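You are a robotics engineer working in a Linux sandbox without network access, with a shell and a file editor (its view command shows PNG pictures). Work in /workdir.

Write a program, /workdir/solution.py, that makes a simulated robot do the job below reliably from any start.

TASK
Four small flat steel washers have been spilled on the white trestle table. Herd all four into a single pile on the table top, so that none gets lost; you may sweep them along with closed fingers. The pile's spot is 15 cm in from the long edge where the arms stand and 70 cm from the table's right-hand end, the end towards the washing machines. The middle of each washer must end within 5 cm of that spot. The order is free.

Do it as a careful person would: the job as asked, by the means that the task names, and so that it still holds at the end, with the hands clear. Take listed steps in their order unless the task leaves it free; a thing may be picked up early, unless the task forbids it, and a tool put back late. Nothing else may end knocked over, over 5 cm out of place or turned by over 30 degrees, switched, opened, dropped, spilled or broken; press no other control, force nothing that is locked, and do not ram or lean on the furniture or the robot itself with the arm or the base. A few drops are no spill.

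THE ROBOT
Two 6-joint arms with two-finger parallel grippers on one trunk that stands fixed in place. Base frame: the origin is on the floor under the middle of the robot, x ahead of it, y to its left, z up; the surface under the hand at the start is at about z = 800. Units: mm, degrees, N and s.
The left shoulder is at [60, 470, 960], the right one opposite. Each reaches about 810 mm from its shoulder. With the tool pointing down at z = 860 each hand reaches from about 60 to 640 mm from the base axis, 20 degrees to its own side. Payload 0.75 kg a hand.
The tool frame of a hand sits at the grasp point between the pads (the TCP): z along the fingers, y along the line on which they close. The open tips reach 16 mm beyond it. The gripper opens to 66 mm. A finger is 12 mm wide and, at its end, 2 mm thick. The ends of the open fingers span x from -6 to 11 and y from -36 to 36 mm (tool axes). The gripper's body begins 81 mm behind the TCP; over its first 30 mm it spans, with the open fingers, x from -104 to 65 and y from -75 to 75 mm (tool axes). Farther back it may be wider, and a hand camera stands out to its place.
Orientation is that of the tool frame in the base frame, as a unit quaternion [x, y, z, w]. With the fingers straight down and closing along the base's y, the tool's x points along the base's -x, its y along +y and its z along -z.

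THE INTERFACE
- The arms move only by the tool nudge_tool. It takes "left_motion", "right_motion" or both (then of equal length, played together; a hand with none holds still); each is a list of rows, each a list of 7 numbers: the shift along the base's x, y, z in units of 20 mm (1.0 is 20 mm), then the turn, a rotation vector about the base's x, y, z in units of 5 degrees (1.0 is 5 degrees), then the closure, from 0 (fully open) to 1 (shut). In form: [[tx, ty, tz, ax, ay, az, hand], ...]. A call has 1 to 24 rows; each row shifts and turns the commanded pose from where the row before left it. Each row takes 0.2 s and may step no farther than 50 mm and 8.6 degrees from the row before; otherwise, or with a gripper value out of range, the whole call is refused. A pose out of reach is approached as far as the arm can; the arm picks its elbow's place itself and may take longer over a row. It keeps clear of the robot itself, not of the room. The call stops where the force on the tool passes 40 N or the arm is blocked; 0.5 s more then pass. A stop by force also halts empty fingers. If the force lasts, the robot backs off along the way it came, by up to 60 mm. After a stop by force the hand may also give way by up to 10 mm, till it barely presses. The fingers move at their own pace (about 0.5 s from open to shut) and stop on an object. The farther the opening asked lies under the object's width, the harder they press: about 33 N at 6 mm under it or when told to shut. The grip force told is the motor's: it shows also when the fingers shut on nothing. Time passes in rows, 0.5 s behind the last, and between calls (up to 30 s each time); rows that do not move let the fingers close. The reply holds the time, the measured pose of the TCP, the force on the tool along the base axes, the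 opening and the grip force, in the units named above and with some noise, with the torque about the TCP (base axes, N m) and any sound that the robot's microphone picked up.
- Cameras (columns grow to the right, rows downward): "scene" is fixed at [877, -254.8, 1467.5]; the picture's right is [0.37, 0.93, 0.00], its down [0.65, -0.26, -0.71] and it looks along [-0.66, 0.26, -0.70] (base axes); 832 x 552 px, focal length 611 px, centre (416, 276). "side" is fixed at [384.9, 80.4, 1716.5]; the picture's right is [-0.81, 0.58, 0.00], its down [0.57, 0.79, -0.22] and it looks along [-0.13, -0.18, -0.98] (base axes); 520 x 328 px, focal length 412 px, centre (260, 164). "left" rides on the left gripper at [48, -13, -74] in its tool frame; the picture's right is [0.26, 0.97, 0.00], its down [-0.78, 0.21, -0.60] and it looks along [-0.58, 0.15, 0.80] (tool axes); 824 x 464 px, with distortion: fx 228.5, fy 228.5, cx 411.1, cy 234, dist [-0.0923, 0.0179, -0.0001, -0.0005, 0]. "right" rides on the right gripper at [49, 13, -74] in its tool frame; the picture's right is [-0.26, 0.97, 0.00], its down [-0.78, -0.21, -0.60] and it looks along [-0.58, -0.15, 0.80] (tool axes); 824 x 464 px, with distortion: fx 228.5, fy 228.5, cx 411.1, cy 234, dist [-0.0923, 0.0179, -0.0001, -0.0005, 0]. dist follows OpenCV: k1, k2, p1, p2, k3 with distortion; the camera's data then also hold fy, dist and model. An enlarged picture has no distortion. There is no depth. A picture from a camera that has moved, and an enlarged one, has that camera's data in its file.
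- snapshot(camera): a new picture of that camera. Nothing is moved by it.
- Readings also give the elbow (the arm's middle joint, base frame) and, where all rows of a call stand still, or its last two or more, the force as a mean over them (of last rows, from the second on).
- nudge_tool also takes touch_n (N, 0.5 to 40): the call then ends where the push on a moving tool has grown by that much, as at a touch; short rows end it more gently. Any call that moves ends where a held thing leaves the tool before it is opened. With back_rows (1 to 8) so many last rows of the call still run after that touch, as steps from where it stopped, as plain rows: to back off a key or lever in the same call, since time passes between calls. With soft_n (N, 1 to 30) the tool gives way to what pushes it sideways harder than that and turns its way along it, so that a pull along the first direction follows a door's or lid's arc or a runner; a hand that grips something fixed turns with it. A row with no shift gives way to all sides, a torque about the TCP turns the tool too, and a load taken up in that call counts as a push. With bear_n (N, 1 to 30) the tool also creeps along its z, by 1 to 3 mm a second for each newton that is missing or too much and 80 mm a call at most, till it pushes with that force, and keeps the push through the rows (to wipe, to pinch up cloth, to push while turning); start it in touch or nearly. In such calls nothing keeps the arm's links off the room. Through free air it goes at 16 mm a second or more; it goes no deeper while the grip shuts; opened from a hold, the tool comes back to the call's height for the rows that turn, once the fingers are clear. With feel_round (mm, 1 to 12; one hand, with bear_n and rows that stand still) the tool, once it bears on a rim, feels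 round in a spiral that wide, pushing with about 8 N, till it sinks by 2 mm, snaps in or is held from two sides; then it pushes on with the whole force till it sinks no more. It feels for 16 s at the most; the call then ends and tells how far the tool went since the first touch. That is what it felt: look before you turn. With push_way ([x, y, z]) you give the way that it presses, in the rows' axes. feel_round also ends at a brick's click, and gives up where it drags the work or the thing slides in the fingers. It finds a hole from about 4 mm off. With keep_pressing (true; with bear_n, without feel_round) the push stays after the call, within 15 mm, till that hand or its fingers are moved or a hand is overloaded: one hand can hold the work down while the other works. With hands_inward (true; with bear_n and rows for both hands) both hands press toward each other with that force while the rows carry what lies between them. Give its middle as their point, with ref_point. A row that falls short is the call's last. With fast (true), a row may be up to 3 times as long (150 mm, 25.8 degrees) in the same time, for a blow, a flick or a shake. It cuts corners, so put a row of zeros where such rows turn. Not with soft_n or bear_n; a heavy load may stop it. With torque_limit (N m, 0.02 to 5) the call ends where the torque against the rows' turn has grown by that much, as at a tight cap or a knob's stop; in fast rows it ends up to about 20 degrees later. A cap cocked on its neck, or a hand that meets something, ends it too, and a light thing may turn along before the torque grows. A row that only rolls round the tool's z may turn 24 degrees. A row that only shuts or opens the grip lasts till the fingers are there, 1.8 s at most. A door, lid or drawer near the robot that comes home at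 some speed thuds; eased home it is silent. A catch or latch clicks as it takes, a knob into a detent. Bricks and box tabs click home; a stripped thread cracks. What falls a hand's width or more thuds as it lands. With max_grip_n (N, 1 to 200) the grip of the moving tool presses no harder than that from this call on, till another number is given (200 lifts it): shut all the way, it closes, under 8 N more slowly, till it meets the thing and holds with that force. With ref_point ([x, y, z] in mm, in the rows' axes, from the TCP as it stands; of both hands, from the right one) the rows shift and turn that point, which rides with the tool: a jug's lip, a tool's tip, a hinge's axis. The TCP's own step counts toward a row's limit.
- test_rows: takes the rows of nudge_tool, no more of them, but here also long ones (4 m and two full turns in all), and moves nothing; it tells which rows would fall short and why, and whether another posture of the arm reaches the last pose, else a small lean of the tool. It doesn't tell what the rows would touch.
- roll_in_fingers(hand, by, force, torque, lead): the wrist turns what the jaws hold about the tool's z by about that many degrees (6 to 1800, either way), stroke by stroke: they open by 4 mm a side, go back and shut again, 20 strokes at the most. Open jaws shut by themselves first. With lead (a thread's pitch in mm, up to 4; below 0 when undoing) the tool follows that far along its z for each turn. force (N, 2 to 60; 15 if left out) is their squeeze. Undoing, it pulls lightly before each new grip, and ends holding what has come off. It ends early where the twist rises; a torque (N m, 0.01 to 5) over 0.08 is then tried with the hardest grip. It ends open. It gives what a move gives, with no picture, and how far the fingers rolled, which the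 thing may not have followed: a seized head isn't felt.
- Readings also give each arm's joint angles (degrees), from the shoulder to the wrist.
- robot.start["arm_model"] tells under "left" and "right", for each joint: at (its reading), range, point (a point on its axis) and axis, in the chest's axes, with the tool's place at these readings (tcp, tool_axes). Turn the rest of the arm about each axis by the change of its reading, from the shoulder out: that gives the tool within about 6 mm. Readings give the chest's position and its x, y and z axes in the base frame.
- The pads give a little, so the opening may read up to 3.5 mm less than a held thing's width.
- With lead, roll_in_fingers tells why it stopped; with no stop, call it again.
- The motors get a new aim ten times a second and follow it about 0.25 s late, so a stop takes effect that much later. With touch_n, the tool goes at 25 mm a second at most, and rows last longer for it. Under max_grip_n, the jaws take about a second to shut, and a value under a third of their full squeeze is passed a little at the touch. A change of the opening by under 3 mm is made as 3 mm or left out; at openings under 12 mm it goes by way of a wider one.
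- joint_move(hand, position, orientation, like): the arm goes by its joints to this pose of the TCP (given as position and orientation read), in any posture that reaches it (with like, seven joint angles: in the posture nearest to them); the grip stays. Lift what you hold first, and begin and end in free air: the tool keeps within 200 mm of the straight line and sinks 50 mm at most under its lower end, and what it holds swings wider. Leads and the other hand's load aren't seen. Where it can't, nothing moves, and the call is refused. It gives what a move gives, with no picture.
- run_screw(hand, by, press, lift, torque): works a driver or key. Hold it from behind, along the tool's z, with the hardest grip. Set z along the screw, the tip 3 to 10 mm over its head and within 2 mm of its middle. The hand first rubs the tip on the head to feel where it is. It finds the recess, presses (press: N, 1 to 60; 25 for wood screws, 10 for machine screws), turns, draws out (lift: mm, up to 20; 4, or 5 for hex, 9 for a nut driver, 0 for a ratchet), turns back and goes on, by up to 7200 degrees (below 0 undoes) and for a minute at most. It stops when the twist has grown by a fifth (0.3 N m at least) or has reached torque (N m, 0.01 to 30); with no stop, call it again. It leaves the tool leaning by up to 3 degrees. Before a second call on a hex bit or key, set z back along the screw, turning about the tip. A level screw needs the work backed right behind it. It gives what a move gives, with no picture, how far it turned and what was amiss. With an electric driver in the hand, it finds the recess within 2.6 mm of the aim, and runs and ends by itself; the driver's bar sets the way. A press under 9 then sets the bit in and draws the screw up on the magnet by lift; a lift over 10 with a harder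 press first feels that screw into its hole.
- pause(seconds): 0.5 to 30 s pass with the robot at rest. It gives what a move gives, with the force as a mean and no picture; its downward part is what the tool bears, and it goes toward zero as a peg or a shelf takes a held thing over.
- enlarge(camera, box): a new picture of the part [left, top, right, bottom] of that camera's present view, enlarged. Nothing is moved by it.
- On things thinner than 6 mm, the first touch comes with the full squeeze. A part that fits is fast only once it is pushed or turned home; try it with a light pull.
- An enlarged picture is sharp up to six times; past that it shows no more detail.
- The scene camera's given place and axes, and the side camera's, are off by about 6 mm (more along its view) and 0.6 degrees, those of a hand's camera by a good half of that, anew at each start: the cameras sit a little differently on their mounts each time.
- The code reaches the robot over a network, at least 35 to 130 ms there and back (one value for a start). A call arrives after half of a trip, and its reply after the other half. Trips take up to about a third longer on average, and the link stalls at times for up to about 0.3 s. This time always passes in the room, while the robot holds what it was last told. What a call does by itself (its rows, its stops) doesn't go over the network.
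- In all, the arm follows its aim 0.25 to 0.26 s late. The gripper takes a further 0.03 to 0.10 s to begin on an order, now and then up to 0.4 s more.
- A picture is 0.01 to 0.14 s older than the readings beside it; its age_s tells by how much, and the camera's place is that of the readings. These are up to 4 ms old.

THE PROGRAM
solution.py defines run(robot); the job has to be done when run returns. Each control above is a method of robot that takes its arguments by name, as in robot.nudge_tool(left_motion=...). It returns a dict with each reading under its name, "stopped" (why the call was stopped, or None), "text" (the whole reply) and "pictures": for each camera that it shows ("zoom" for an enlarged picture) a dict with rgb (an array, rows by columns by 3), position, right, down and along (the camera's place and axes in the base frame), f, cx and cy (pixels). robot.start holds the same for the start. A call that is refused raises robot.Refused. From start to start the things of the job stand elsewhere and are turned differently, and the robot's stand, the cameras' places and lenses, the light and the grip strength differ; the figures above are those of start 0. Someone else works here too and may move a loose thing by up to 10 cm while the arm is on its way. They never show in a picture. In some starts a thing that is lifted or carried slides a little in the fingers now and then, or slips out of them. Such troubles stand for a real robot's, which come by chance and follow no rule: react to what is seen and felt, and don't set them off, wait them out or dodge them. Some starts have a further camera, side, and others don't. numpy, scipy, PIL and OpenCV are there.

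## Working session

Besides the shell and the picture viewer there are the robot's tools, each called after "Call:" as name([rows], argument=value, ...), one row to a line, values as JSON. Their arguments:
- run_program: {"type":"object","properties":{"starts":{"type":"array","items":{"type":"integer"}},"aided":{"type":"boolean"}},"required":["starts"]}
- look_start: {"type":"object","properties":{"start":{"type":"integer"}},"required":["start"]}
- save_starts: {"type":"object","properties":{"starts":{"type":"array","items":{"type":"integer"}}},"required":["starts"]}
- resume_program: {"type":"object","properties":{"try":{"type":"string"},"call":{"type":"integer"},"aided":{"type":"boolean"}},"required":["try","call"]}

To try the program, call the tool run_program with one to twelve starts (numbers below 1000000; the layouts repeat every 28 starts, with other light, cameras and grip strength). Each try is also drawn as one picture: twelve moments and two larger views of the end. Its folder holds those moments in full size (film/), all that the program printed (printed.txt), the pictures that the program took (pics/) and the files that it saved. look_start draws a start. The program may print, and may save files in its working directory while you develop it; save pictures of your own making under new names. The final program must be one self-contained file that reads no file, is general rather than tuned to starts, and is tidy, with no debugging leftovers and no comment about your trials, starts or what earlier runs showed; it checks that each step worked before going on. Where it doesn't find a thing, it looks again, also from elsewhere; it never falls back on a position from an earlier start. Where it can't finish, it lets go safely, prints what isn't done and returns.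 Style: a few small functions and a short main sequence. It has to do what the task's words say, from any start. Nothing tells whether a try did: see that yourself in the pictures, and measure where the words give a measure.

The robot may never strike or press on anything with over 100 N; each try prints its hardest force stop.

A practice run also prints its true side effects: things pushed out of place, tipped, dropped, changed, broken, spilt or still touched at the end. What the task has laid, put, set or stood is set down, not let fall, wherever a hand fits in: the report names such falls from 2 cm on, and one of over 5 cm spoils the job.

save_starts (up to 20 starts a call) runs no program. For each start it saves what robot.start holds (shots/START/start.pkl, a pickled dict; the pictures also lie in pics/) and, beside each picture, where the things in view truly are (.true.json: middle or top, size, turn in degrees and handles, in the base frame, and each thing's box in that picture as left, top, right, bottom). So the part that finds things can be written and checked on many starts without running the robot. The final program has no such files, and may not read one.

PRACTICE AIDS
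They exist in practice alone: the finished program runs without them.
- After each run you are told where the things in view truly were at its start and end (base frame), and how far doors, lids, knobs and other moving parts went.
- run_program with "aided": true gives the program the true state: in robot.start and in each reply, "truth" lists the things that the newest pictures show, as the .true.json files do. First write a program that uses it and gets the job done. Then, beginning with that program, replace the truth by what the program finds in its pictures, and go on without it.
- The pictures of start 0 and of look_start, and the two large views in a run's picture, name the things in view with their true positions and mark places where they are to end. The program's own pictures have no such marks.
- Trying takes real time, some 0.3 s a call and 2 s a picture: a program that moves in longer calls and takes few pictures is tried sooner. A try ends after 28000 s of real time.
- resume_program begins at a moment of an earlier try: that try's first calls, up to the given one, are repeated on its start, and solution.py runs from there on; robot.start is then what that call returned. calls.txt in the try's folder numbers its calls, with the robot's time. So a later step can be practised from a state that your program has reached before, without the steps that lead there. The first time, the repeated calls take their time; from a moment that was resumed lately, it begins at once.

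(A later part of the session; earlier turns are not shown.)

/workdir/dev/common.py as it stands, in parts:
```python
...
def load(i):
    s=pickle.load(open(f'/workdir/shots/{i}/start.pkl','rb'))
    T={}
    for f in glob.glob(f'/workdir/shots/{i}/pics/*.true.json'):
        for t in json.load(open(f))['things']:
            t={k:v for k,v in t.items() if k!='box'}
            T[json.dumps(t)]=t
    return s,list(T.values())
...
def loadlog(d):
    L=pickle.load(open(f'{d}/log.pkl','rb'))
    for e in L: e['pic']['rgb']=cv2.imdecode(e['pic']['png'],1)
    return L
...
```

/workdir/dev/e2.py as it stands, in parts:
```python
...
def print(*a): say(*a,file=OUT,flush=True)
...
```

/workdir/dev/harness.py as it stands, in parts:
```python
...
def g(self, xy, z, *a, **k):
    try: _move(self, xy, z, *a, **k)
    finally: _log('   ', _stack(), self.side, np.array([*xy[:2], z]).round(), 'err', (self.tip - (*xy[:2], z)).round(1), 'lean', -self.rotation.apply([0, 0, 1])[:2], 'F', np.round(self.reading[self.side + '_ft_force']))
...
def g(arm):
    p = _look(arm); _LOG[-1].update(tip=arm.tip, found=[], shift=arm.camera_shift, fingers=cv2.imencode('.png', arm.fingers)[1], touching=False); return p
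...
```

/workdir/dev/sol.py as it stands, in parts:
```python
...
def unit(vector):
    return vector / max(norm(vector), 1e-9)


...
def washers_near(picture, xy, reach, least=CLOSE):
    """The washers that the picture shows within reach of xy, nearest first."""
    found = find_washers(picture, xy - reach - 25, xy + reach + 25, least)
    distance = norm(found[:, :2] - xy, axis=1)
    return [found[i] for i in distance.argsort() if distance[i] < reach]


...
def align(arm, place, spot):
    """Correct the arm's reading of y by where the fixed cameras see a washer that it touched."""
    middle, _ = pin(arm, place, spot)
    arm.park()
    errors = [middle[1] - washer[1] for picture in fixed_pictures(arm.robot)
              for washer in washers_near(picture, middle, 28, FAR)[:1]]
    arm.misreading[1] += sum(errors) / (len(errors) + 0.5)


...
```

```bash
cd /workdir && grep -v '^    ' runs/015_start63/out.txt | cut -c1-260
```

```text
SPOT [338.16 -61.36] [600.0, -25.0, 800.0]
STRAYS [[283.0, -216.0], [484.0, 89.0], [385.0, 240.0], [411.0, 301.0]] true [[260.0, 124.0], [305.0, -249.0], [503.0, 102.0], [393.0, 248.0]]
11 herd/align/align/pin right tip [ 282.8 -211.3  884.5] found [[294.94, -231.44, 16.67, 0.95]] true [[305.0, -249.0, 34.0]]
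12 herd/align/align/pin right tip [ 294.9 -230.7  834.7] found [[296.94, -235.44, 16.7, 0.92]] true [[305.0, -249.0, 34.0]]
13 herd/align/align/pin right tip [ 299.1 -234.2  801.6] found [[297.57, -237.7, 16.7, 0.0]] true [[306.0, -248.0, 34.0]]
FIXED [] hand [ 297.57 -237.7 ] true [[303.0, -251.0, 801.0, 34.0]]
MISREADING [0. 0. 0.]
15 herd/pin right tip [ 283.  -214.2  886.3] found [[292.86, -233.27, 16.35, 0.95]] true [[303.0, -251.0, 34.0]]
16 herd/pin right tip [ 294.2 -235.4  833.7] found [[295.86, -238.27, 16.7, 0.91]] true [[303.0, -251.0, 34.0]]
17 herd/pin right tip [ 296.8 -236.6  801.8] found [[296.27, -239.63, 16.7, 0.0]] true [[304.0, -251.0, 34.0]]
18 herd/slide right tip [ 296.8 -236.6  801.8] found [[296.27, -239.63, 16.7, 0.0]] true [[304.0, -251.0, 34.0]]
19 herd/slide right tip [ 310.6 -185.1  801.4] found [[310.09, -189.12, 16.7, 0.0]] true [[319.0, -200.0, 34.0]]
20 herd/slide right tip [ 324.4 -120.1  801.8] found [[323.92, -124.59, 16.7, 0.0]] true [[333.0, -136.0, 34.0]]
21 herd/slide right tip [ 295.9 -100.9  801.9] found [[295.87, -105.91, 16.7, 0.0]] true [[306.0, -117.0, 34.0]]
22 herd/slide right tip [303.6 -85.2 801.7] found [[303.05, -89.19, 16.7, 0.0]] true [[313.0, -101.0, 34.0]]
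23 count_pile right tip [346.3 -61.  860.5] found [[322.66, -70.36, 16.7, 0.8]] true [[331.0, -87.0, 34.0]]
24 herd/pin left tip [481.2  87.  884.9] found [[501.09, 99.8, 13.78, 0.94]] true [[503.0, 102.0, 28.0]]
25 herd/pin left tip [497.1 102.8 830.2] found [[501.09, 101.8, 13.55, 0.94]] true [[503.0, 102.0, 28.0]]
26 herd/pin left tip [505.9  98.2 801.8] found [[502.95, 100.17, 13.55, 0.0]] true [[505.0, 100.0, 28.0]]
27 herd/slide left tip [505.9  98.2 801.8] found [[502.45, 99.67, 13.55, 0.0]] true [[505.0, 100.0, 28.0]]
28 herd/slide left tip [464.3  56.  802. ] found [[462.31, 58.48, 13.55, 0.0]] true [[464.0, 59.0, 28.0]]
29 herd/pin right tip [398.   -0.1 884.5] found [[395.87, 17.43, 14.21, 0.8]] true [[400.0, 1.0, 28.0]]
30 herd/pin right tip [397.8  17.5 836.8] found [[393.37, 14.43, 14.25, 0.82]] true [[400.0, 1.0, 28.0]]
31 herd/pin right tip [393.2  17.8 803.8] found [[392.74, 13.29, 14.25, 0.0]] true [[401.0, 2.0, 28.0]]
32 herd/slide right tip [393.2  17.8 803.8] found [[392.74, 13.29, 14.25, 0.0]] true [[401.0, 2.0, 28.0]]
33 herd/slide right tip [381.8  -0.6 802.1] found [[381.31, -5.62, 14.25, 0.0]] true [[390.0, -17.0, 28.0]]
34 herd/slide right tip [379.2  -6.5 802.1] found [[379.19, -10.99, 14.25, 0.0]] true [[387.0, -22.0, 28.0]]
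35 herd/slide right tip [367.1 -32.6 801.7] found [[367.55, -37.09, 14.25, 0.0]] true [[375.0, -48.0, 28.0]]
36 count_pile right tip [348.3 -60.1 866.8] found [[323.04, -69.77, 16.94, 0.76], [353.97, -50.7, 14.41, 0.82]] true [[331.0, -87.0, 34.0], [361.0, -67.0, 28.0]]
37 herd/pin left tip [385.8 242.4 881.6] found [[382.92, 246.36, 10.05, 0.83]] true [[393.0, 248.0, 22.0]]
38 herd/pin left tip [384.7 243.3 838. ] found [[384.42, 245.36, 9.7, 0.79]] true [[393.0, 248.0, 22.0]]
39 herd/pin left tip [383.9 244.8 799.3] found [[386.93, 245.84, 9.7, 0.0]] true [[394.0, 248.0, 22.0]]
40 herd/slide left tip [383.9 244.8 799.3] found [[386.93, 245.84, 9.7, 0.0]] true [[394.0, 248.0, 22.0]]
41 herd/slide left tip [381.5 189.4 800.5] found [[385.98, 191.42, 9.7, 0.0]] true [[390.0, 194.0, 22.0]]
42 herd/slide left tip [364.1 123.1 802. ] found [[368.12, 125.64, 9.7, 0.0]] true [[372.0, 128.0, 22.0]]
43 herd/slide left tip [350.9  59.6 802.3] found [[354.85, 63.08, 9.7, 0.0]] true [[359.0, 65.0, 22.0]]
44 herd/pin right tip [345.6   4.5 884.5] found [[347.09, 21.87, 10.62, 0.77], [348.83, -47.1, 13.46, 0.92], [318.69, -65.07, 16.3, 0.84]] true [[331.0, -87.0, 34.0], [361.0, -67.0, 28.0], [353.0, 5.0, 22.0]]
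45 herd/pin right tip [346.6  17.  832.4] found [[345.09, 18.37, 11.1, 0.84]] true [[353.0, 5.0, 22.0]]
46 herd/pin right tip [346.4  23.8 803.1] found [[344.4, 18.31, 11.1, 0.0]] true [[354.0, 7.0, 22.0]]
47 herd/slide right tip [346.4  23.8 803.1] found [[344.9, 18.31, 11.1, 0.0]] true [[354.0, 7.0, 22.0]]
48 herd/slide right tip [344.7  15.4 802.2] found [[343.73, 9.9, 11.1, 0.0]] true [[353.0, -1.0, 22.0]]
49 herd/slide right tip [381.  -13.9 802.1] found [[380.52, -19.41, 11.1, 0.0]] true [[388.0, -30.0, 22.0]]
50 herd/slide right tip [404.3 -53.2 802.1] found [[403.26, -58.16, 11.1, 0.0]] true [[410.0, -68.0, 22.0]]
51 herd/slide right tip [ 391.5 -104.8  802. ] found [[390.53, -109.32, 11.1, 0.0]] true [[398.0, -120.0, 22.0]]
52 herd/slide right tip [372.5 -91.3 801.7] found [[371.48, -95.85, 11.1, 0.0]] true [[380.0, -107.0, 22.0]]
53 count_pile right tip [346.2 -61.  861.7] found [[347.16, -72.36, 9.7, 0.76], [320.16, -70.36, 16.7, 0.73], [354.16, -48.86, 13.55, 0.76]] true [[329.0, -87.0, 34.0], [361.0, -64.0, 28.0], [355.0, -88.0, 22.0]]
54 count_pile right tip [347.4 -58.9 864.8] found [[347.01, -71.88, 10.07, 0.74], [320.49, -69.84, 16.49, 0.68], [353.63, -48.43, 13.64, 0.72]] true [[329.0, -87.0, 34.0], [361.0, -64.0, 28.0], [355.0, -88.0, 22.0]]
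STRAYS [[302.0, 101.0], [299.0, -91.0]] true [[260.0, 124.0], [329.0, -87.0], [361.0, -64.0], [355.0, -88.0]]
62 herd/pin right tip [299.   98.3 880.6] found [[253.81, 144.21, 10.93, 0.59]] true [[260.0, 124.0, 22.0]]
63 herd/pin right tip [256.4 143.8 833.1] found [[252.31, 137.21, 10.75, 0.89]] true [[260.0, 124.0, 22.0]]
64 herd/pin right tip [255.  143.4 806.6] found [[251.47, 136.42, 10.75, 0.0]] true [[261.0, 127.0, 22.0]]
65 herd/pin right tip [252.1 135.4 859.2] found [[250.86, 138.81, 10.75, 0.86]] true [[259.0, 123.0, 22.0]]
66 herd/pin right tip [248.8 135.5 805.8] found [[249.8, 134.97, 10.75, 0.0]] true [[260.0, 125.0, 22.0]]
67 herd/slide right tip [248.8 135.5 805.8] found [[249.8, 134.97, 10.75, 0.0]] true [[260.0, 125.0, 22.0]]
68 herd/slide right tip [272.8  75.8 803.3] found [[273.82, 76.8, 10.75, 0.0]] true [[284.0, 66.0, 22.0]]
69 herd/slide right tip [310.8  -2.8 801.7] found [[311.79, -0.29, 10.75, 0.0]] true [[320.0, -12.0, 22.0]]
70 herd/slide right tip [302.2 -23.4 801.5] found [[302.67, -21.9, 10.75, 0.0]] true [[312.0, -33.0, 22.0]]
71 herd/slide right tip [304.3 -32.7 801.9] found [[305.31, -30.74, 10.75, 0.0]] true [[314.0, -42.0, 22.0]]
72 count_pile right tip [345.4 -61.  864.8] found [[347.48, -72.42, 10.07, 0.75], [327.61, -47.96, 10.43, 0.69], [354.61, -49.49, 13.28, 0.7], [320.47, -73.95, 16.13, 0.69]] true [[334.0, -64.0, 22.0], [329.0, -91.0, 34.0], [361.0, -64.0, 28.0], [355.0, -88.0,
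RESULT [21. 46. 18. 38.] centre [ -5. -27.] spot err [-12. -11.] mis 0.0 laps 2 t 272.7 calls 146 pics 73
```

View /workdir/runs/015_start63/film.png

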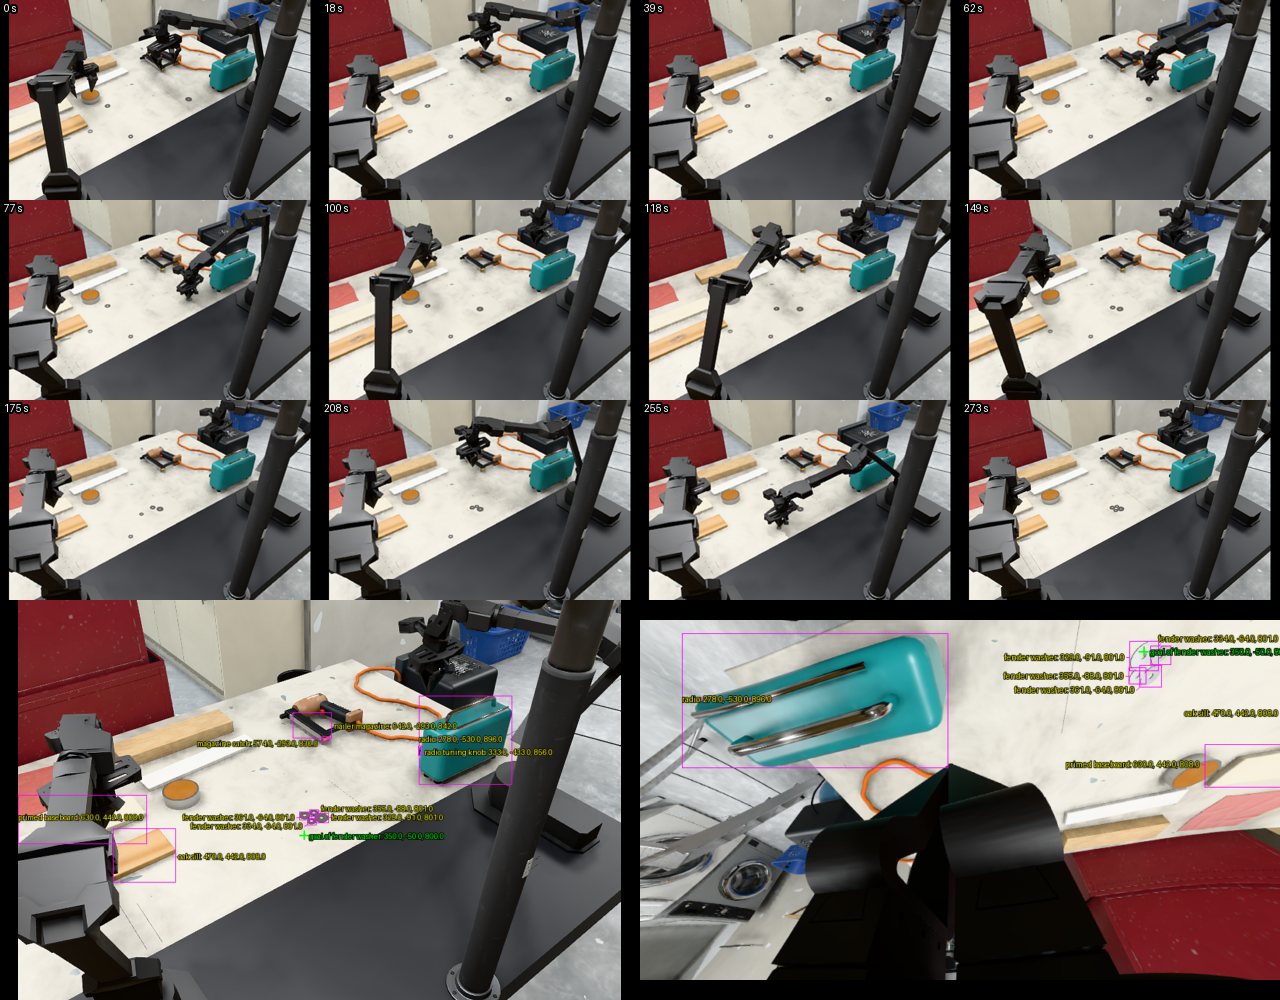

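```bash
cd /workdir && cat dev/common.py; cat dev/show.py; python - <<'E'
import sys,pickle,cv2,numpy as np
sys.path.insert(0,'dev')
from sol import *
L=pickle.load(open('runs/015_start63/log.pkl','rb'))
for i,e in enumerate(L):
    if e['cam']=='scene':
        p=dict(e['pic']); p['rgb']=cv2.imdecode(p['png'],1)
        print(i,e['label'])
        for w in e['W']:
            print('  ',w,[np.round(f,2).tolist() for f in washers_near(p,w[:2],60,0.35)])
E
```

```text
import pickle,json,glob,numpy as np,os
def load(i):
    s=pickle.load(open(f'/workdir/shots/{i}/start.pkl','rb'))
    T={}
    for f in glob.glob(f'/workdir/shots/{i}/pics/*.true.json'):
        for t in json.load(open(f))['things']:
            t={k:v for k,v in t.items() if k!='box'}
            T[json.dumps(t)]=t
    return s,list(T.values())
import cv2
from scipy.spatial.transform import Rotation as Rot
def project(p,P):
    P=np.atleast_2d(np.asarray(P,float)); d=P-p['position']
    z=d@p['along']; x=d@p['right']/z; y=d@p['down']/z
    if 'dist' in p:
        k1,k2,p1,p2,k3=p['dist']; r2=x*x+y*y; g=1+k1*r2+k2*r2**2+k3*r2**3
        x,y=x*g+2*p1*x*y+p2*(r2+2*x*x), y*g+p1*(r2+2*y*y)+2*p2*x*y
    return np.c_[p['cx']+p['f']*x,p['cy']+p.get('fy',p['f'])*y]
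def loadlog(d):
    L=pickle.load(open(f'{d}/log.pkl','rb'))
    for e in L: e['pic']['rgb']=cv2.imdecode(e['pic']['png'],1)
    return L
def montage(ims,cols,path='/workdir/dev/m.png',scale=1,labels=None):
    ims=[cv2.resize(i,None,fx=scale,fy=scale,interpolation=cv2.INTER_AREA if scale<1 else cv2.INTER_LINEAR) for i in ims]
    ims=[np.dstack([i]*3) if i.ndim==2 else i for i in ims]
    h=max(i.shape[0] for i in ims); w=max(i.shape[1] for i in ims)
    M=np.zeros((h*((len(ims)+cols-1)//cols),w*cols,3),np.uint8)
    for k,i in enumerate(ims):
        y,x=(k//cols)*h,(k%cols)*w; M[y:y+i.shape[0],x:x+i.shape[1]]=np.clip(i,0,255)
        if labels: cv2.putText(M,str(labels[k]),(x+2,y+12),0,0.42,(255,0,0),1)
    cv2.imwrite(path,M[...,::-1])
def camrot(p): 
    u,_,vt=np.linalg.svd(np.c_[p['right'],p['down'],p['along']]); return u@vt
def add_tool(L,st):
    s=load(st)[0]
    for e in L:
        c=e['cam']
        if c in('left','right'):
            p0=s['pictures'][c]; C0=camrot(p0); C=camrot(e['pic'])
            e['R']=Rot.from_matrix(C@C0.T)*Rot.from_quat(s[c+'_orientation'])
            e['tcp']=e['pic']['position']+C@C0.T@(s[c+'_position']-p0['position'])
    return L
def logs(pat):
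    for d in sorted(glob.glob('/workdir/runs/'+pat)):
        st=int(d.split('start')[-1]); yield st,add_tool(loadlog(d),st)
import sys; sys.path.insert(0,'/workdir/dev')
from common import *
import sol
def restore(e):
    p=dict(e['pic']); p['position']=p['position']+e['shift']@sol.camera_axes(p); p['fingers']=cv2.imdecode(e['fingers'],0)
    if e['touching']: p['position'][2]+=802-e['tip'][2]
    return p
def tile(e,R=None):
    p=restore(e); t=e['tip']; R=R or (35 if e['touching'] else 60); lo,hi=t[:2]-R,t[:2]+R; k=R/100
    v,seen=sol.top_view(p,lo,hi,k,802); v[~seen]*=0.5; v=v.clip(0,255).astype('u1')[:200,:200].copy()
    for d in e['found']:
        c=tuple(int(x) for x in ((d[:2]-lo)/k)[::-1]); cv2.putText(v,f'{d[3]:.2f}',(c[0]+15,c[1]+25),0,0.4,(0,220,0)); cv2.circle(v,c,2,(0,220,0))
        for a in range(0,360,30): cv2.ellipse(v,c,(int(d[2]/k),)*2,0,a,a+3,(0,220,0))
    for w in e['W']: cv2.circle(v,tuple(int(x) for x in ((w[:2]-lo)/k)[::-1]),1,(255,0,0))
    return v
if __name__=='__main__':
    ims=[];labs=[]
    for a in sys.argv[1:]:
        d,ns=a.split(':'); L=loadlog('/workdir/runs/'+d)
        for n in map(int,ns.split(',')): ims.append(tile(L[n])); labs.append(f"{d[9:]} {n} {L[n]['cam'][0]} {L[n]['label'].split('/')[-1]}")
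    montage(ims,8,labels=labs)
6 survey/fixed_pictures
   [260. 124. 801.  22.] [[301.05, 101.58, 12.13, 0.86]]
   [ 305. -249.  801.   34.] []
   [503. 102. 801.  28.] []
   [393. 248. 801.  22.] [[439.42, 227.37, 12.75, 0.83]]
14 herd/align/align/fixed_pictures
   [260. 124. 801.  22.] [[301.05, 101.58, 12.13, 0.86]]
   [ 303. -251.  801.   34.] []
   [503. 102. 801.  28.] []
   [393. 248. 801.  22.] [[439.42, 227.37, 12.75, 0.83]]
61 survey/fixed_pictures
   [260. 124. 801.  22.] [[301.05, 101.58, 12.13, 0.87]]
   [329. -87. 801.  34.] [[375.42, -119.25, 17.76, 0.78]]
   [361. -64. 801.  28.] [[375.23, -119.5, 17.76, 0.78], [409.21, -95.36, 10.25, 0.78]]
   [355. -88. 801.  22.] [[375.49, -119.36, 17.76, 0.78], [409.46, -95.22, 10.25, 0.78]]
```

```bash
cd /workdir && ls runs | tr '\n' ' '; cat > dev/stat2.py <<'E'
import sys,re,glob,ast; sys.path.insert(0,'/workdir/dev')
from common import *
import sol
from numpy.linalg import norm
np.set_printoptions(precision=1,suppress=True,linewidth=200)
rows=[]
for d in sorted(glob.glob('runs/009*')+glob.glob('runs/01[01245]*')):
    try: L=loadlog(d)
    except Exception as ex: print(d,ex); continue
    txt=open(d+'/out.txt').read()
    m=re.search(r'SPOT \[(.*?)\] (\[.*\])',txt)
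    spot=np.array(list(map(float,m[1].split()))); T=ast.literal_eval(m[2]); ts=np.array([T[0]-250,T[1]-25.])
    mis=re.findall(r'MISREADING \[(.*?)\]',txt); mis=float(mis[-1].split()[1]) if mis else 0
    R=[];Lf=[];first=None
    aligned=False
    for e in L:
        if 'align' in e['label'] and e['cam'] in('scene','side'): aligned=True
        if e.get('touching') and e['found'] and len(e['W']):
            f=e['found'][0][:2].copy()
            if e['cam']=='right' and aligned: f[1]+=mis
            w=e['W'][norm(e['W'][:,:2]-f,axis=1).argmin()][:2]
            if norm(w-f)<30:
                if e['cam']=='right':
                    if first is None: first=f-w
                    if norm(w-ts)<80: R.append(f-w)
                else: Lf.append(np.r_[f-w,norm(w-ts)])
    fx={}
    for e in L[:9]:
        if e['cam'] in('scene','side'):
            E=[]
            for w in e['W']:
                f=sol.washers_near(e['pic'],w[:2],60,0.5)
                f=[g for g in f if abs(g[2]-w[3]/2)<2.5]
                if f: E.append(f[0][:2]-w[:2])
            if E: fx[e['cam']]=np.median(E,axis=0)
    Lf=np.array(Lf).reshape(-1,3); nan=np.full(2,np.nan)
    l=Lf[Lf[:,2].argsort()[:2],:2].mean(0) if len(Lf) else nan
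    row=np.r_[spot-ts,np.median(R,axis=0),first,l,fx.get('scene',nan),fx.get('side',nan)]
    rows.append(row); print(d[5:].ljust(12),'spot',row[:2],'R',row[2:4],'first',row[4:6],'L',row[6:8],'scene',row[8:10],'side',row[10:])
np.save('dev/stat2.npy',rows)
A=np.array(rows); print(np.nanmean(A,0)); print(np.nanstd(A,0))
E
python dev/stat2.py
```

```text
002_start0 003_start0 006_start0 006_start15 007_start10 007_start11 007_start16 007_start3 007_start5 007_start58 007_start6 007_start63 007_start7 007_start8 008_start0 008_start7 009_start10 009_start11 009_start15 009_start16 009_start5 009_start7 010_start12 010_start14 010_start17 010_start29 010_start30 010_start31 010_start34 010_start36 010_start4 010_start41 010_start46 010_start9 011_start14 011_start7 012_start0 012_start19 012_start32 012_start35 012_start39 012_start42 012_start43 012_start45 013_start33 013_start38 013_start56 013_start58 013_start63 013_start64 014_start58 015_start33 015_start38 015_start56 015_start63 015_start64 015_start69 009_start10  spot [-1.7  1.2] R [-3.3  0.7] first [-3.2 -0.2] L [2.4 4.8] scene [0.8 1.9] side [-5.5  0.5]
009_start11  spot [-10.8  -4.5] R [-6.1  1.8] first [-7.7  1.7] L [-4.1 -6.4] scene [ 5.5 -7.6] side [-0.2  4.2]
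009_start15  spot [-7.2 -6.5] R [-4.8  3.6] first [-6.5  3.6] L [-4.6 -4.2] scene [ 3.8 -4.4] side [nan nan]
009_start16  spot [ 4.6 -5. ] R [-2.8  5.6] first [-3.1  4.9] L [-0.4 -0.3] scene [6.6 1.1] side [-7.8  2. ]
009_start5   spot [ 3.2 -4.2] R [-0.3  3.9] first [-2.1  3.7] L [ -3.7 -10.8] scene [ -5.3 -11.6] side [-0.2 -4. ]
009_start7   spot [-16.2 -10.2] R [-8.2 10.7] first [-9.2 10.7] L [-3.1 -0.9] scene [-6.9 -2.3] side [3.5 2.8]
010_start12  spot [2.3 1.2] R [ 0.4 -0.7] first [ 0.7 -0.9] L [nan nan] scene [-3.6  1.5] side [ 0.5 -2.5]
010_start14  spot [-8.4  2.4] R [-3.5 -6.5] first [ 0.1 -7.7] L [3.2 5.3] scene [-5.5  0.3] side [-1.8  6.5]
010_start17  spot [ 4.8 -6.3] R [-0.9  6.1] first [-3.4  6.8] L [-0.1 -5.3] scene [-2.3 -5.8] side [-12.2   0.5]
010_start29  spot [-7.1  5.2] R [-0.3 -7.9] first [-1.3 -8.4] L [-2.6  5.1] scene [-13.3  -4.1] side [ 2. -1.]
010_start30  spot [-1.8  4.8] R [ 1.1 -5.8] first [-1.  -5.9] L [1.1 5. ] scene [1.4 2.2] side [-1.  5.]
010_start31  spot [5.6 2.6] R [1.8 0.6] first [3.1 1.3] L [-1.5 -5.1] scene [8.2 7.5] side [ 1.2 -4.8]
010_start34  spot [3.9 3.5] R [ 3.7 -7.5] first [ 5.2 -7.5] L [0.4 1. ] scene [-3.9 -1.1] side [-4.  5.]
010_start36  spot [3.6 3.6] R [ 0.9 -0.1] first [-0.7  0.5] L [-0.2 -5.1] scene [10.9  1.7] side [ 3.5 -7. ]
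010_start4   spot [0.5 4.5] R [ 0.  -3.2] first [ 0.3 -2.8] L [1.2 2.1] scene [-4.5  4.9] side [7.2 3.5]
010_start41  spot [7.3 5. ] R [ 3.4 -7. ] first [ 2.  -6.2] L [-3.4  7. ] scene [-5.1  1.7] side [2.  0.5]
010_start46  spot [6.1 2.2] R [1.9 1.4] first [-0.1  2.7] L [-0.2  4.1] scene [-6.3 -9.7] side [0.5 3.5]
010_start9   spot [ 1.3 -2.9] R [-0.8  1.5] first [-1.   1.2] L [ -4.7 -14.4] scene [-5.9  0.4] side [-5.5 -4. ]
011_start14  spot [-9.   3.2] R [-2.3 -6.2] first [-1.3 -6.2] L [1.7 5.4] scene [-5.5  0.3] side [-1.8  6.5]
011_start7   spot [-16.3 -10.7] R [-8.3 10.5] first [-10.3  10.7] L [-2.4 -0.7] scene [-6.9 -2.3] side [3.5 2.8]
012_start0   spot [-3.2  2.4] R [-0.4 -2.6] first [-1.3 -3.8] L [-1.1 -7.3] scene [-11.6  -2.8] side [-4.8  1.2]
012_start19  spot [ 5.  -0.9] R [0.4 4.7] first [-0.7  5.1] L [2.1 5.7] scene [12.5 -2. ] side [-4. -1.]
012_start32  spot [0.  5.4] R [ 0.1 -3.5] first [ 0.8 -2.8] L [0.8 1.3] scene [-14.3   4.3] side [-5.5  0.5]
012_start35  spot [-10.1 -10.3] R [-8.1 15.9] first [-10.3   9.7] L [-2.8 -0.5] scene [-2.2 -5.7] side [-5.5 -7. ]
012_start39  spot [-14.5  -5. ] R [-6.2  1.5] first [-4.3  0.5] L [-3.5 -5.5] scene [ 2.3 -6.7] side [ 2.8 -5.5]
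012_start42  spot [-13.5   2.8] R [-3.3 -6.7] first [-1.8 -6.5] L [2.2 5.2] scene [-0.4 -0.8] side [11.   3.5]
012_start43  spot [-7.7 -6.1] R [-5.9  3.4] first [-6.9  4. ] L [-4.8 -3.4] scene [11.6 -8.7] side [0.5 2. ]
012_start45  spot [ 2.7 -5.6] R [-0.8  6.1] first [-3.4  6.2] L [-2.2 -6. ] scene [ 0.8 -0.7] side [-1. -4.]
014_start58  spot [-0.3  4.4] R [ 0.1 -5.7] first [-0.9 -5.1] L [0.3 5.4] scene [3.6 7.7] side [nan nan]
015_start33  spot [ 3.4 -5.7] R [-0.6  3.7] first [-1.5  4. ] L [ -4.  -10.2] scene [5.8 3.1] side [nan nan]
015_start38  spot [-5.8  1.8] R [-2.7 -0.2] first [-2.8 -0.6] L [1.9 5.4] scene [-4.4 -5.9] side [nan nan]
015_start56  spot [-2.6  2.2] R [-0.8 -2.1] first [-2.2 -2.4] L [-0.7 -6.8] scene [ -7.6 -11.7] side [nan nan]
015_start63  spot [-11.8 -11.4] R [-8.5 11.3] first [-8.4 10.3] L [-2.9 -1.2] scene [ 43.7 -21.5] side [nan nan]
015_start64  spot [5.  2.4] R [0.8 0.1] first [-0.4  0.1] L [ 0.1 -4.1] scene [12.4 -4.2] side [nan nan]
015_start69  spot [6.6 5.6] R [ 3.8 -7.3] first [ 2.3 -6. ] L [-3.3  6.2] scene [14.3  1.4] side [nan nan]
[-2.3 -0.8 -1.7  0.6 -2.3  0.4 -1.1 -0.9  0.8 -2.3 -0.8  0.4]
[ 7.1  5.3  3.4  5.9  3.7  5.5  2.3  5.7 10.4  5.8  4.7  3.9]
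```

```bash
cd /workdir && cat > dev/stat3.py <<'E'
import sys,re,glob,ast; sys.path.insert(0,'/workdir/dev')
from common import *
import sol
from numpy.linalg import norm
np.set_printoptions(precision=1,suppress=True,linewidth=200)
A=np.load('dev/stat2.npy'); out=[]
for d,a in zip(sorted(glob.glob('runs/009*')+glob.glob('runs/01[01245]*')),A):
    L=pickle.load(open(d+'/log.pkl','rb'))
    T=[]
    for i in range(len(L)-2):
        e=L[i:i+3]
        if all(x['cam']=='right' and x['label'].endswith('pin') and x.get('found') for x in e) and e[0]['tip'][2]>870 and e[1]['tip'][2]<850 and e[2]['touching']:
            w=[x['W'][norm(x['W'][:,:2]-x['found'][0][:2],axis=1).argmin()][:2] for x in e]
            if norm(w[0]-w[1])>2: continue
            f=[x['found'][0][:2] for x in e]; z=[x['tip'][2] for x in e]
            t=(f[0]-f[1])/(z[0]-z[1])
            u=sol.unit(w[0]-(60,-470))
            T.append([t@u*100,(f[2]-w[2])@u,z[2]-801.5,norm(w[0]-(60,-470))])
    T=np.array(T); print(d[5:].ljust(12),'tilt%',T[:,0],'radial err',T[:,1],'z',T[:,2],'total',round(a[1]-a[3],1))
    out.append([np.median(T[:,0]),T[0,0],np.median(T[:,2]),a[1]-a[3],a[0]-a[2]])
out=np.array(out)
for cols in ([0],[1],[0,2]):
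    X=np.c_[out[:,cols],np.ones(len(out))]; c=np.linalg.lstsq(X,out[:,3],rcond=None)[0]
    print(cols,c.round(2).tolist(),'res',(X@c-out[:,3]).std(),abs(X@c-out[:,3]).max(),'raw',out[:,3].std())
print('x',out[:,4].std(),abs(out[:,4]).max())
tot=A[:,1]-A[:,3]
for name,use in (('both',[9,11]),('scene',[9]),('side',[11])):
    E=A[:,[5]]-A[:,use]; ok=np.isfinite(E)&(abs(E)<28); n=ok.sum(1); s=np.where(ok,E,0).sum(1)
    for lab,corr in (('now',s/(n+.5)),('2/(n+1)',2*s/(n+1))):
        r=tot+corr; print(name,lab,r.mean().round(1),r.std().round(1),abs(r).max().round(1))
E
python dev/stat3.py
```

```text
009_start10  tilt% [1.7 6.7 5.8 7.1] radial err [-2.3 -3.3 -2.2 -0.6] z [0.8 2.1 2.  2.4] total 0.5
009_start11  tilt% [4.4 4.2 2.3 4.5] radial err [ -1.4  -2.6  -2.2 -15. ] z [-0.3  1.4  0.2 -6.3] total -6.3
009_start15  tilt% [2.2 3.7 3.1 0.8] radial err [  0.8   1.8 -12.5  -0.9] z [-0.3 -0.3 -5.7  2. ] total -10.1
009_start16  tilt% [2.6 1.2 3.3 0.4] radial err [1.7 3.9 2.8 2.1] z [ 0.9 -0.1  0.6  1.1] total -10.5
009_start5   tilt% [2.8 1.  1.2 3.3] radial err [1.5 3.2 3.6 2.2] z [ 1.  -0.3 -0.   0.3] total -8.1
009_start7   tilt% [6.6 8.6 6.2 9. ] radial err [0.4 4.9 3.6 4.5] z [0.3 4.8 2.3 1.6] total -21.0
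010_start12  tilt% [-0.4  1.7 -1.3  0.6] radial err [-0.5  0.2  0.3 -0. ] z [1.1 1.9 2.3 2.3] total 2.0
010_start14  tilt% [-0.   1.4  0.3  0.2] radial err [ -6.9  -5.5  -5.3 -18.1] z [-1.8 -2.1 -1.7 -5. ] total 8.9
010_start17  tilt% [2.9 3.4 0.9 2.7] radial err [3.  5.4 2.7 4.2] z [ 0.7 -0.9 -0.2 -0.7] total -12.4
010_start29  tilt% [-5.3 -4.6 -5.4 -5.7] radial err [-8.  -6.9 -5.6 -7.8] z [-0.7 -0.3 -0.7 -0.7] total 13.0
010_start30  tilt% [-0.6  2.6  1.6  2.2] radial err [-5.3 -5.2 -3.9 -4.2] z [-1.4 -2.1 -2.  -1.6] total 10.6
010_start31  tilt% [-1.  -3.1 -0.6 -0.7] radial err [2.7 0.7 1.1 1.2] z [-0.1 -0.4  0.2 -0.3] total 1.9
010_start34  tilt% [-2.4 -5.7 -3.4 -4.2] radial err [-5.3 -3.9 -4.7 -3.5] z [-3.4 -1.6 -3.1 -2.2] total 11.0
010_start36  tilt% [ 0.   1.5  0.5 -0.8] radial err [ 0.1  0.4 -0.   1.8] z [-0.1 -0.1 -0.1 -0.1] total 3.7
010_start4   tilt% [0.3 1.7 1.6 1.3] radial err [-1.9 -2.1 -3.  -3.1] z [-0.1  0.1 -0.4  0. ] total 7.8
010_start41  tilt% [-5.3 -4.9  0.1 -1. ] radial err [-3.4 -5.  -4.8 -5.1] z [-2.3 -0.5 -0.6 -1.3] total 11.9
010_start46  tilt% [ 1.4 -0.6 -2.   3. ] radial err [2.2 2.  2.6 2.4] z [-1.6 -2.8 -1.8 -0.9] total 0.8
010_start9   tilt% [ 1.8 -1.2  1.5 -0.3] radial err [ 0.4  0.6 -0.   0.8] z [-0.2  0.3 -0.1 -0.1] total -4.4
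011_start14  tilt% [-0.   0.6  0.5  1.4  1.4] radial err [-5.3 -2.2 -4.7 -1.6 -1.4] z [-1.6 -1.6 -1.9 -1.8 -2. ] total 9.4
011_start7   tilt% [9.4 3.7 5.2 6.2 7.9] radial err [  6.8  -5.7  -7.   -7.2 -16. ] z [ 5.2  3.8  1.3  0.9 -7.3] total -21.2
012_start0   tilt% [-1.3 -2.  -0.4 -1.7 -3.3] radial err [-4.  -4.5 -3.1 -2.8 -1.8] z [ 1.6  1.6  1.   0.7 -0.2] total 5.0
012_start19  tilt% [0.9 0.6 1.6 2.  2.8] radial err [ 3.5 -3.5 -2.2 -2.  -1.3] z [-0.9 -1.4 -1.5 -1.8 -1.8] total -5.6
012_start32  tilt% [-0.3  2.7  2.2  1.2 -0.8] radial err [-1.6 -1.  -2.7 -1.  -2.1] z [-0.1 -0.1 -0.1 -0.1 -0.4] total 8.9
012_start35  tilt% [ 6.3  6.2  5.9  6.9  7.9 11.6] radial err [  5.9  -5.7  -5.3  -7.  -13.9 -17.3] z [ 5.1  3.8  1.6  0.9 -5.3 -5.8] total -26.1
012_start39  tilt% [7.6 1.7 2.7 4.7 3. ] radial err [ -2.4  -9.1  -8.7 -21.3 -11.3] z [ 1.2  1.8 -0.5 -7.4 -0.7] total -6.5
012_start42  tilt% [-2.1 -2.2 -2.4  0.4  0.1 -0.8] radial err [ -5.8  -4.1  -4.6 -18.3  -4.9  -6. ] z [-1.5 -1.5 -1.7 -4.5 -2.3 -2. ] total 9.5
012_start43  tilt% [1.5 0.4 1.1 2.4 2.7] radial err [  1.   -7.1  -7.7  -7.4 -14.9] z [-0.5 -0.5  1.  -0.5 -5.9] total -9.5
012_start45  tilt% [4.3 1.6 2.6 2.1 1.9] radial err [ 2.5 -4.5 -3.4 -4.  -1.8] z [ 0.5  0.2 -1.6 -1.1  0.4] total -11.8
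014_start58  tilt% [0.  1.1 2.  3.8 2.7] radial err [-4.5 -0.4  0.1 -0.4  0.4] z [-1.4 -1.6 -1.7 -1.8 -2.5] total 10.1
015_start33  tilt% [2.7 0.8 0.8 3.1 0.8] radial err [ 2.3 -1.9 -1.7 -1.5 -1.4] z [ 0.5  0.3 -0.3  0.1  0.1] total -9.4
015_start38  tilt% [0.5 0.5 4.4 1.5 1.2] radial err [-2.4 -7.5 -8.1 -8.1 -8.4] z [0.8 0.7 2.1 2.2 1.9] total 1.9
015_start56  tilt% [-3.4 -3.2 -2.8 -2.4 -0.7] radial err [ -3.2  -8.3 -10.6  -9.   -7.9] z [-0.2 -0.2  1.7  0.9  0.5] total 4.4
015_start63  tilt% [ 2.4  2.1  8.2  7.7 15. ] radial err [0.6 1.9 4.3 4.6 5.9] z [0.1 0.3 2.3 1.6 5.1] total -22.6
015_start64  tilt% [-1.9  0.2 -1.6 -2.1 -3.8 -1. ] radial err [-0.1 -4.4 -1.4 -4.5 -4.6 -4.2] z [-0.   0.1 -0.1  0.1 -0.   0.1] total 2.3
015_start69  tilt% [-4.8 -3.3 -4.3 -3.3 -3.5] radial err [-3.1 -1.2 -1.9 -1.6 -1.4] z [-2.2 -2.4 -1.  -1.2 -0.9] total 12.9
[0] [-2.75, 1.95] res 6.793602865128847 15.661986993089931 raw 10.93582694354387
[1] [-2.71, 1.18] res 6.071706433526722 17.314653975482834 raw 10.93582694354387
[0, 2] [-2.35, -1.88, 1.21] res 6.484845361990466 17.791531739882316 raw 10.93582694354387
x 4.531214746433148 10.223191759510485
both now -0.6 7.0 22.6
both 2/(n+1) -0.1 6.3 22.6
scene now -0.2 7.5 22.6
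scene 2/(n+1) 0.4 6.9 22.6
side now -1.4 8.1 22.6
side 2/(n+1) -1.4 7.4 22.6
```

```bash
cd /workdir && cat > dev/stat4.py <<'E'
import sys,glob; sys.path.insert(0,'/workdir/dev')
from common import *
import sol
from numpy.linalg import norm
np.set_printoptions(precision=1,suppress=True,linewidth=200)
out={'scene':[],'side':[]}
for st in sorted(int(d.split('/')[-1]) for d in glob.glob('shots/*')):
    s,T=load(st)
    W=np.array([(*t['centre'],t['size'][0]) for t in T if 'washer' in t['name']])
    for c in out:
        if c not in s['pictures']: print(st,'no',c); continue
        p=s['pictures'][c]; E=[]
        for w in W:
            f=[g for g in sol.washers_near(p,w[:2],70,0.55) if abs(g[2]-w[3]/2)<2.5]
            if f: E.append(f[0][:2]-w[:2])
        d=np.array([350,-30,800])-p['position']
        if E: out[c].append([st,*np.median(E,axis=0),len(E),norm(d),-d[2],norm(d)**2/-d[2]])
for c,o in out.items():
    o=np.array(o); print(c,len(o),'std',o[:,1:3].std(0),'geom',np.percentile(o[:,-1],[0,25,50,75,100]))
    print(o[norm(o[:,1:3],axis=1).argsort()[::-1][:8]])
E
python dev/stat4.py
```

```text
scene 60 std [8.8 6.7] geom [ 860.6 1022.6 1159.9 1322.  2015.2]
[[  63.    46.7  -24.8    4.  1306.8  847.4 2015.2]
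 [   3.    -4.5  -17.9    4.   950.7  685.  1319.3]
 [  32.   -14.2    4.4    4.   827.8  706.2  970.4]
 [  43.    11.4   -8.9    4.   853.7  532.6 1368.5]
 [  69.    14.3    1.     4.   819.7  594.1 1131.1]
 [  56.    -7.9  -11.6    4.   885.9  773.2 1015.1]
 [  29.   -13.2   -4.4    4.   835.6  669.9 1042.2]
 [  40.     1.3  -13.6    4.   922.9  670.9 1269.5]]
side 60 std [5.4 4.1] geom [ 844.2  966.3 1040.2 1311.9 1453.6]
[[  74.    10.8   10.8    4.   924.7  843.7 1013.5]
 [  38.    13.    -5.     3.  1202.5 1191.1 1213.9]
 [  17.   -12.5    1.     2.  1291.2 1274.4 1308.1]
 [  42.    12.2    2.5    4.  1308.8 1260.7 1358.7]
 [  69.     7.8    7.8    4.  1278.4 1207.6 1353.3]
 [  28.    10.     2.5    4.  1281.8 1239.2 1325.8]
 [   6.    10.     1.     4.   905.8  840.3  976.5]
 [  66.    -3.5   -8.8    4.  1205.5 1203.3 1207.7]]
```

```bash
cd /workdir && cp dev/sol.py dev/sol_v2.py && python - <<'E'
s=open('dev/sol.py').read()
old='''    """Correct the arm's reading of y by where the fixed cameras see a washer that it touched."""
'''
new='''    """Correct the arm's reading of y by where the fixed cameras see a washer that it touched.

    The error counts twice: it is one of reach, and so put the table's end off the other way.
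    """
'''
assert old in s; s=s.replace(old,new)
old="    arm.misreading[1] += sum(errors) / (len(errors) + 0.5)\n"
new="    arm.misreading[1] = np.clip(2 * sum(errors) / (len(errors) + 1), -18, 18)\n"
assert old in s; s=s.replace(old,new)
open('dev/sol.py','w').write(s)
E
awk 'length>100' dev/sol.py; cat dev/sol.py dev/harness.py > solution.py
```

```text
(no output)
```

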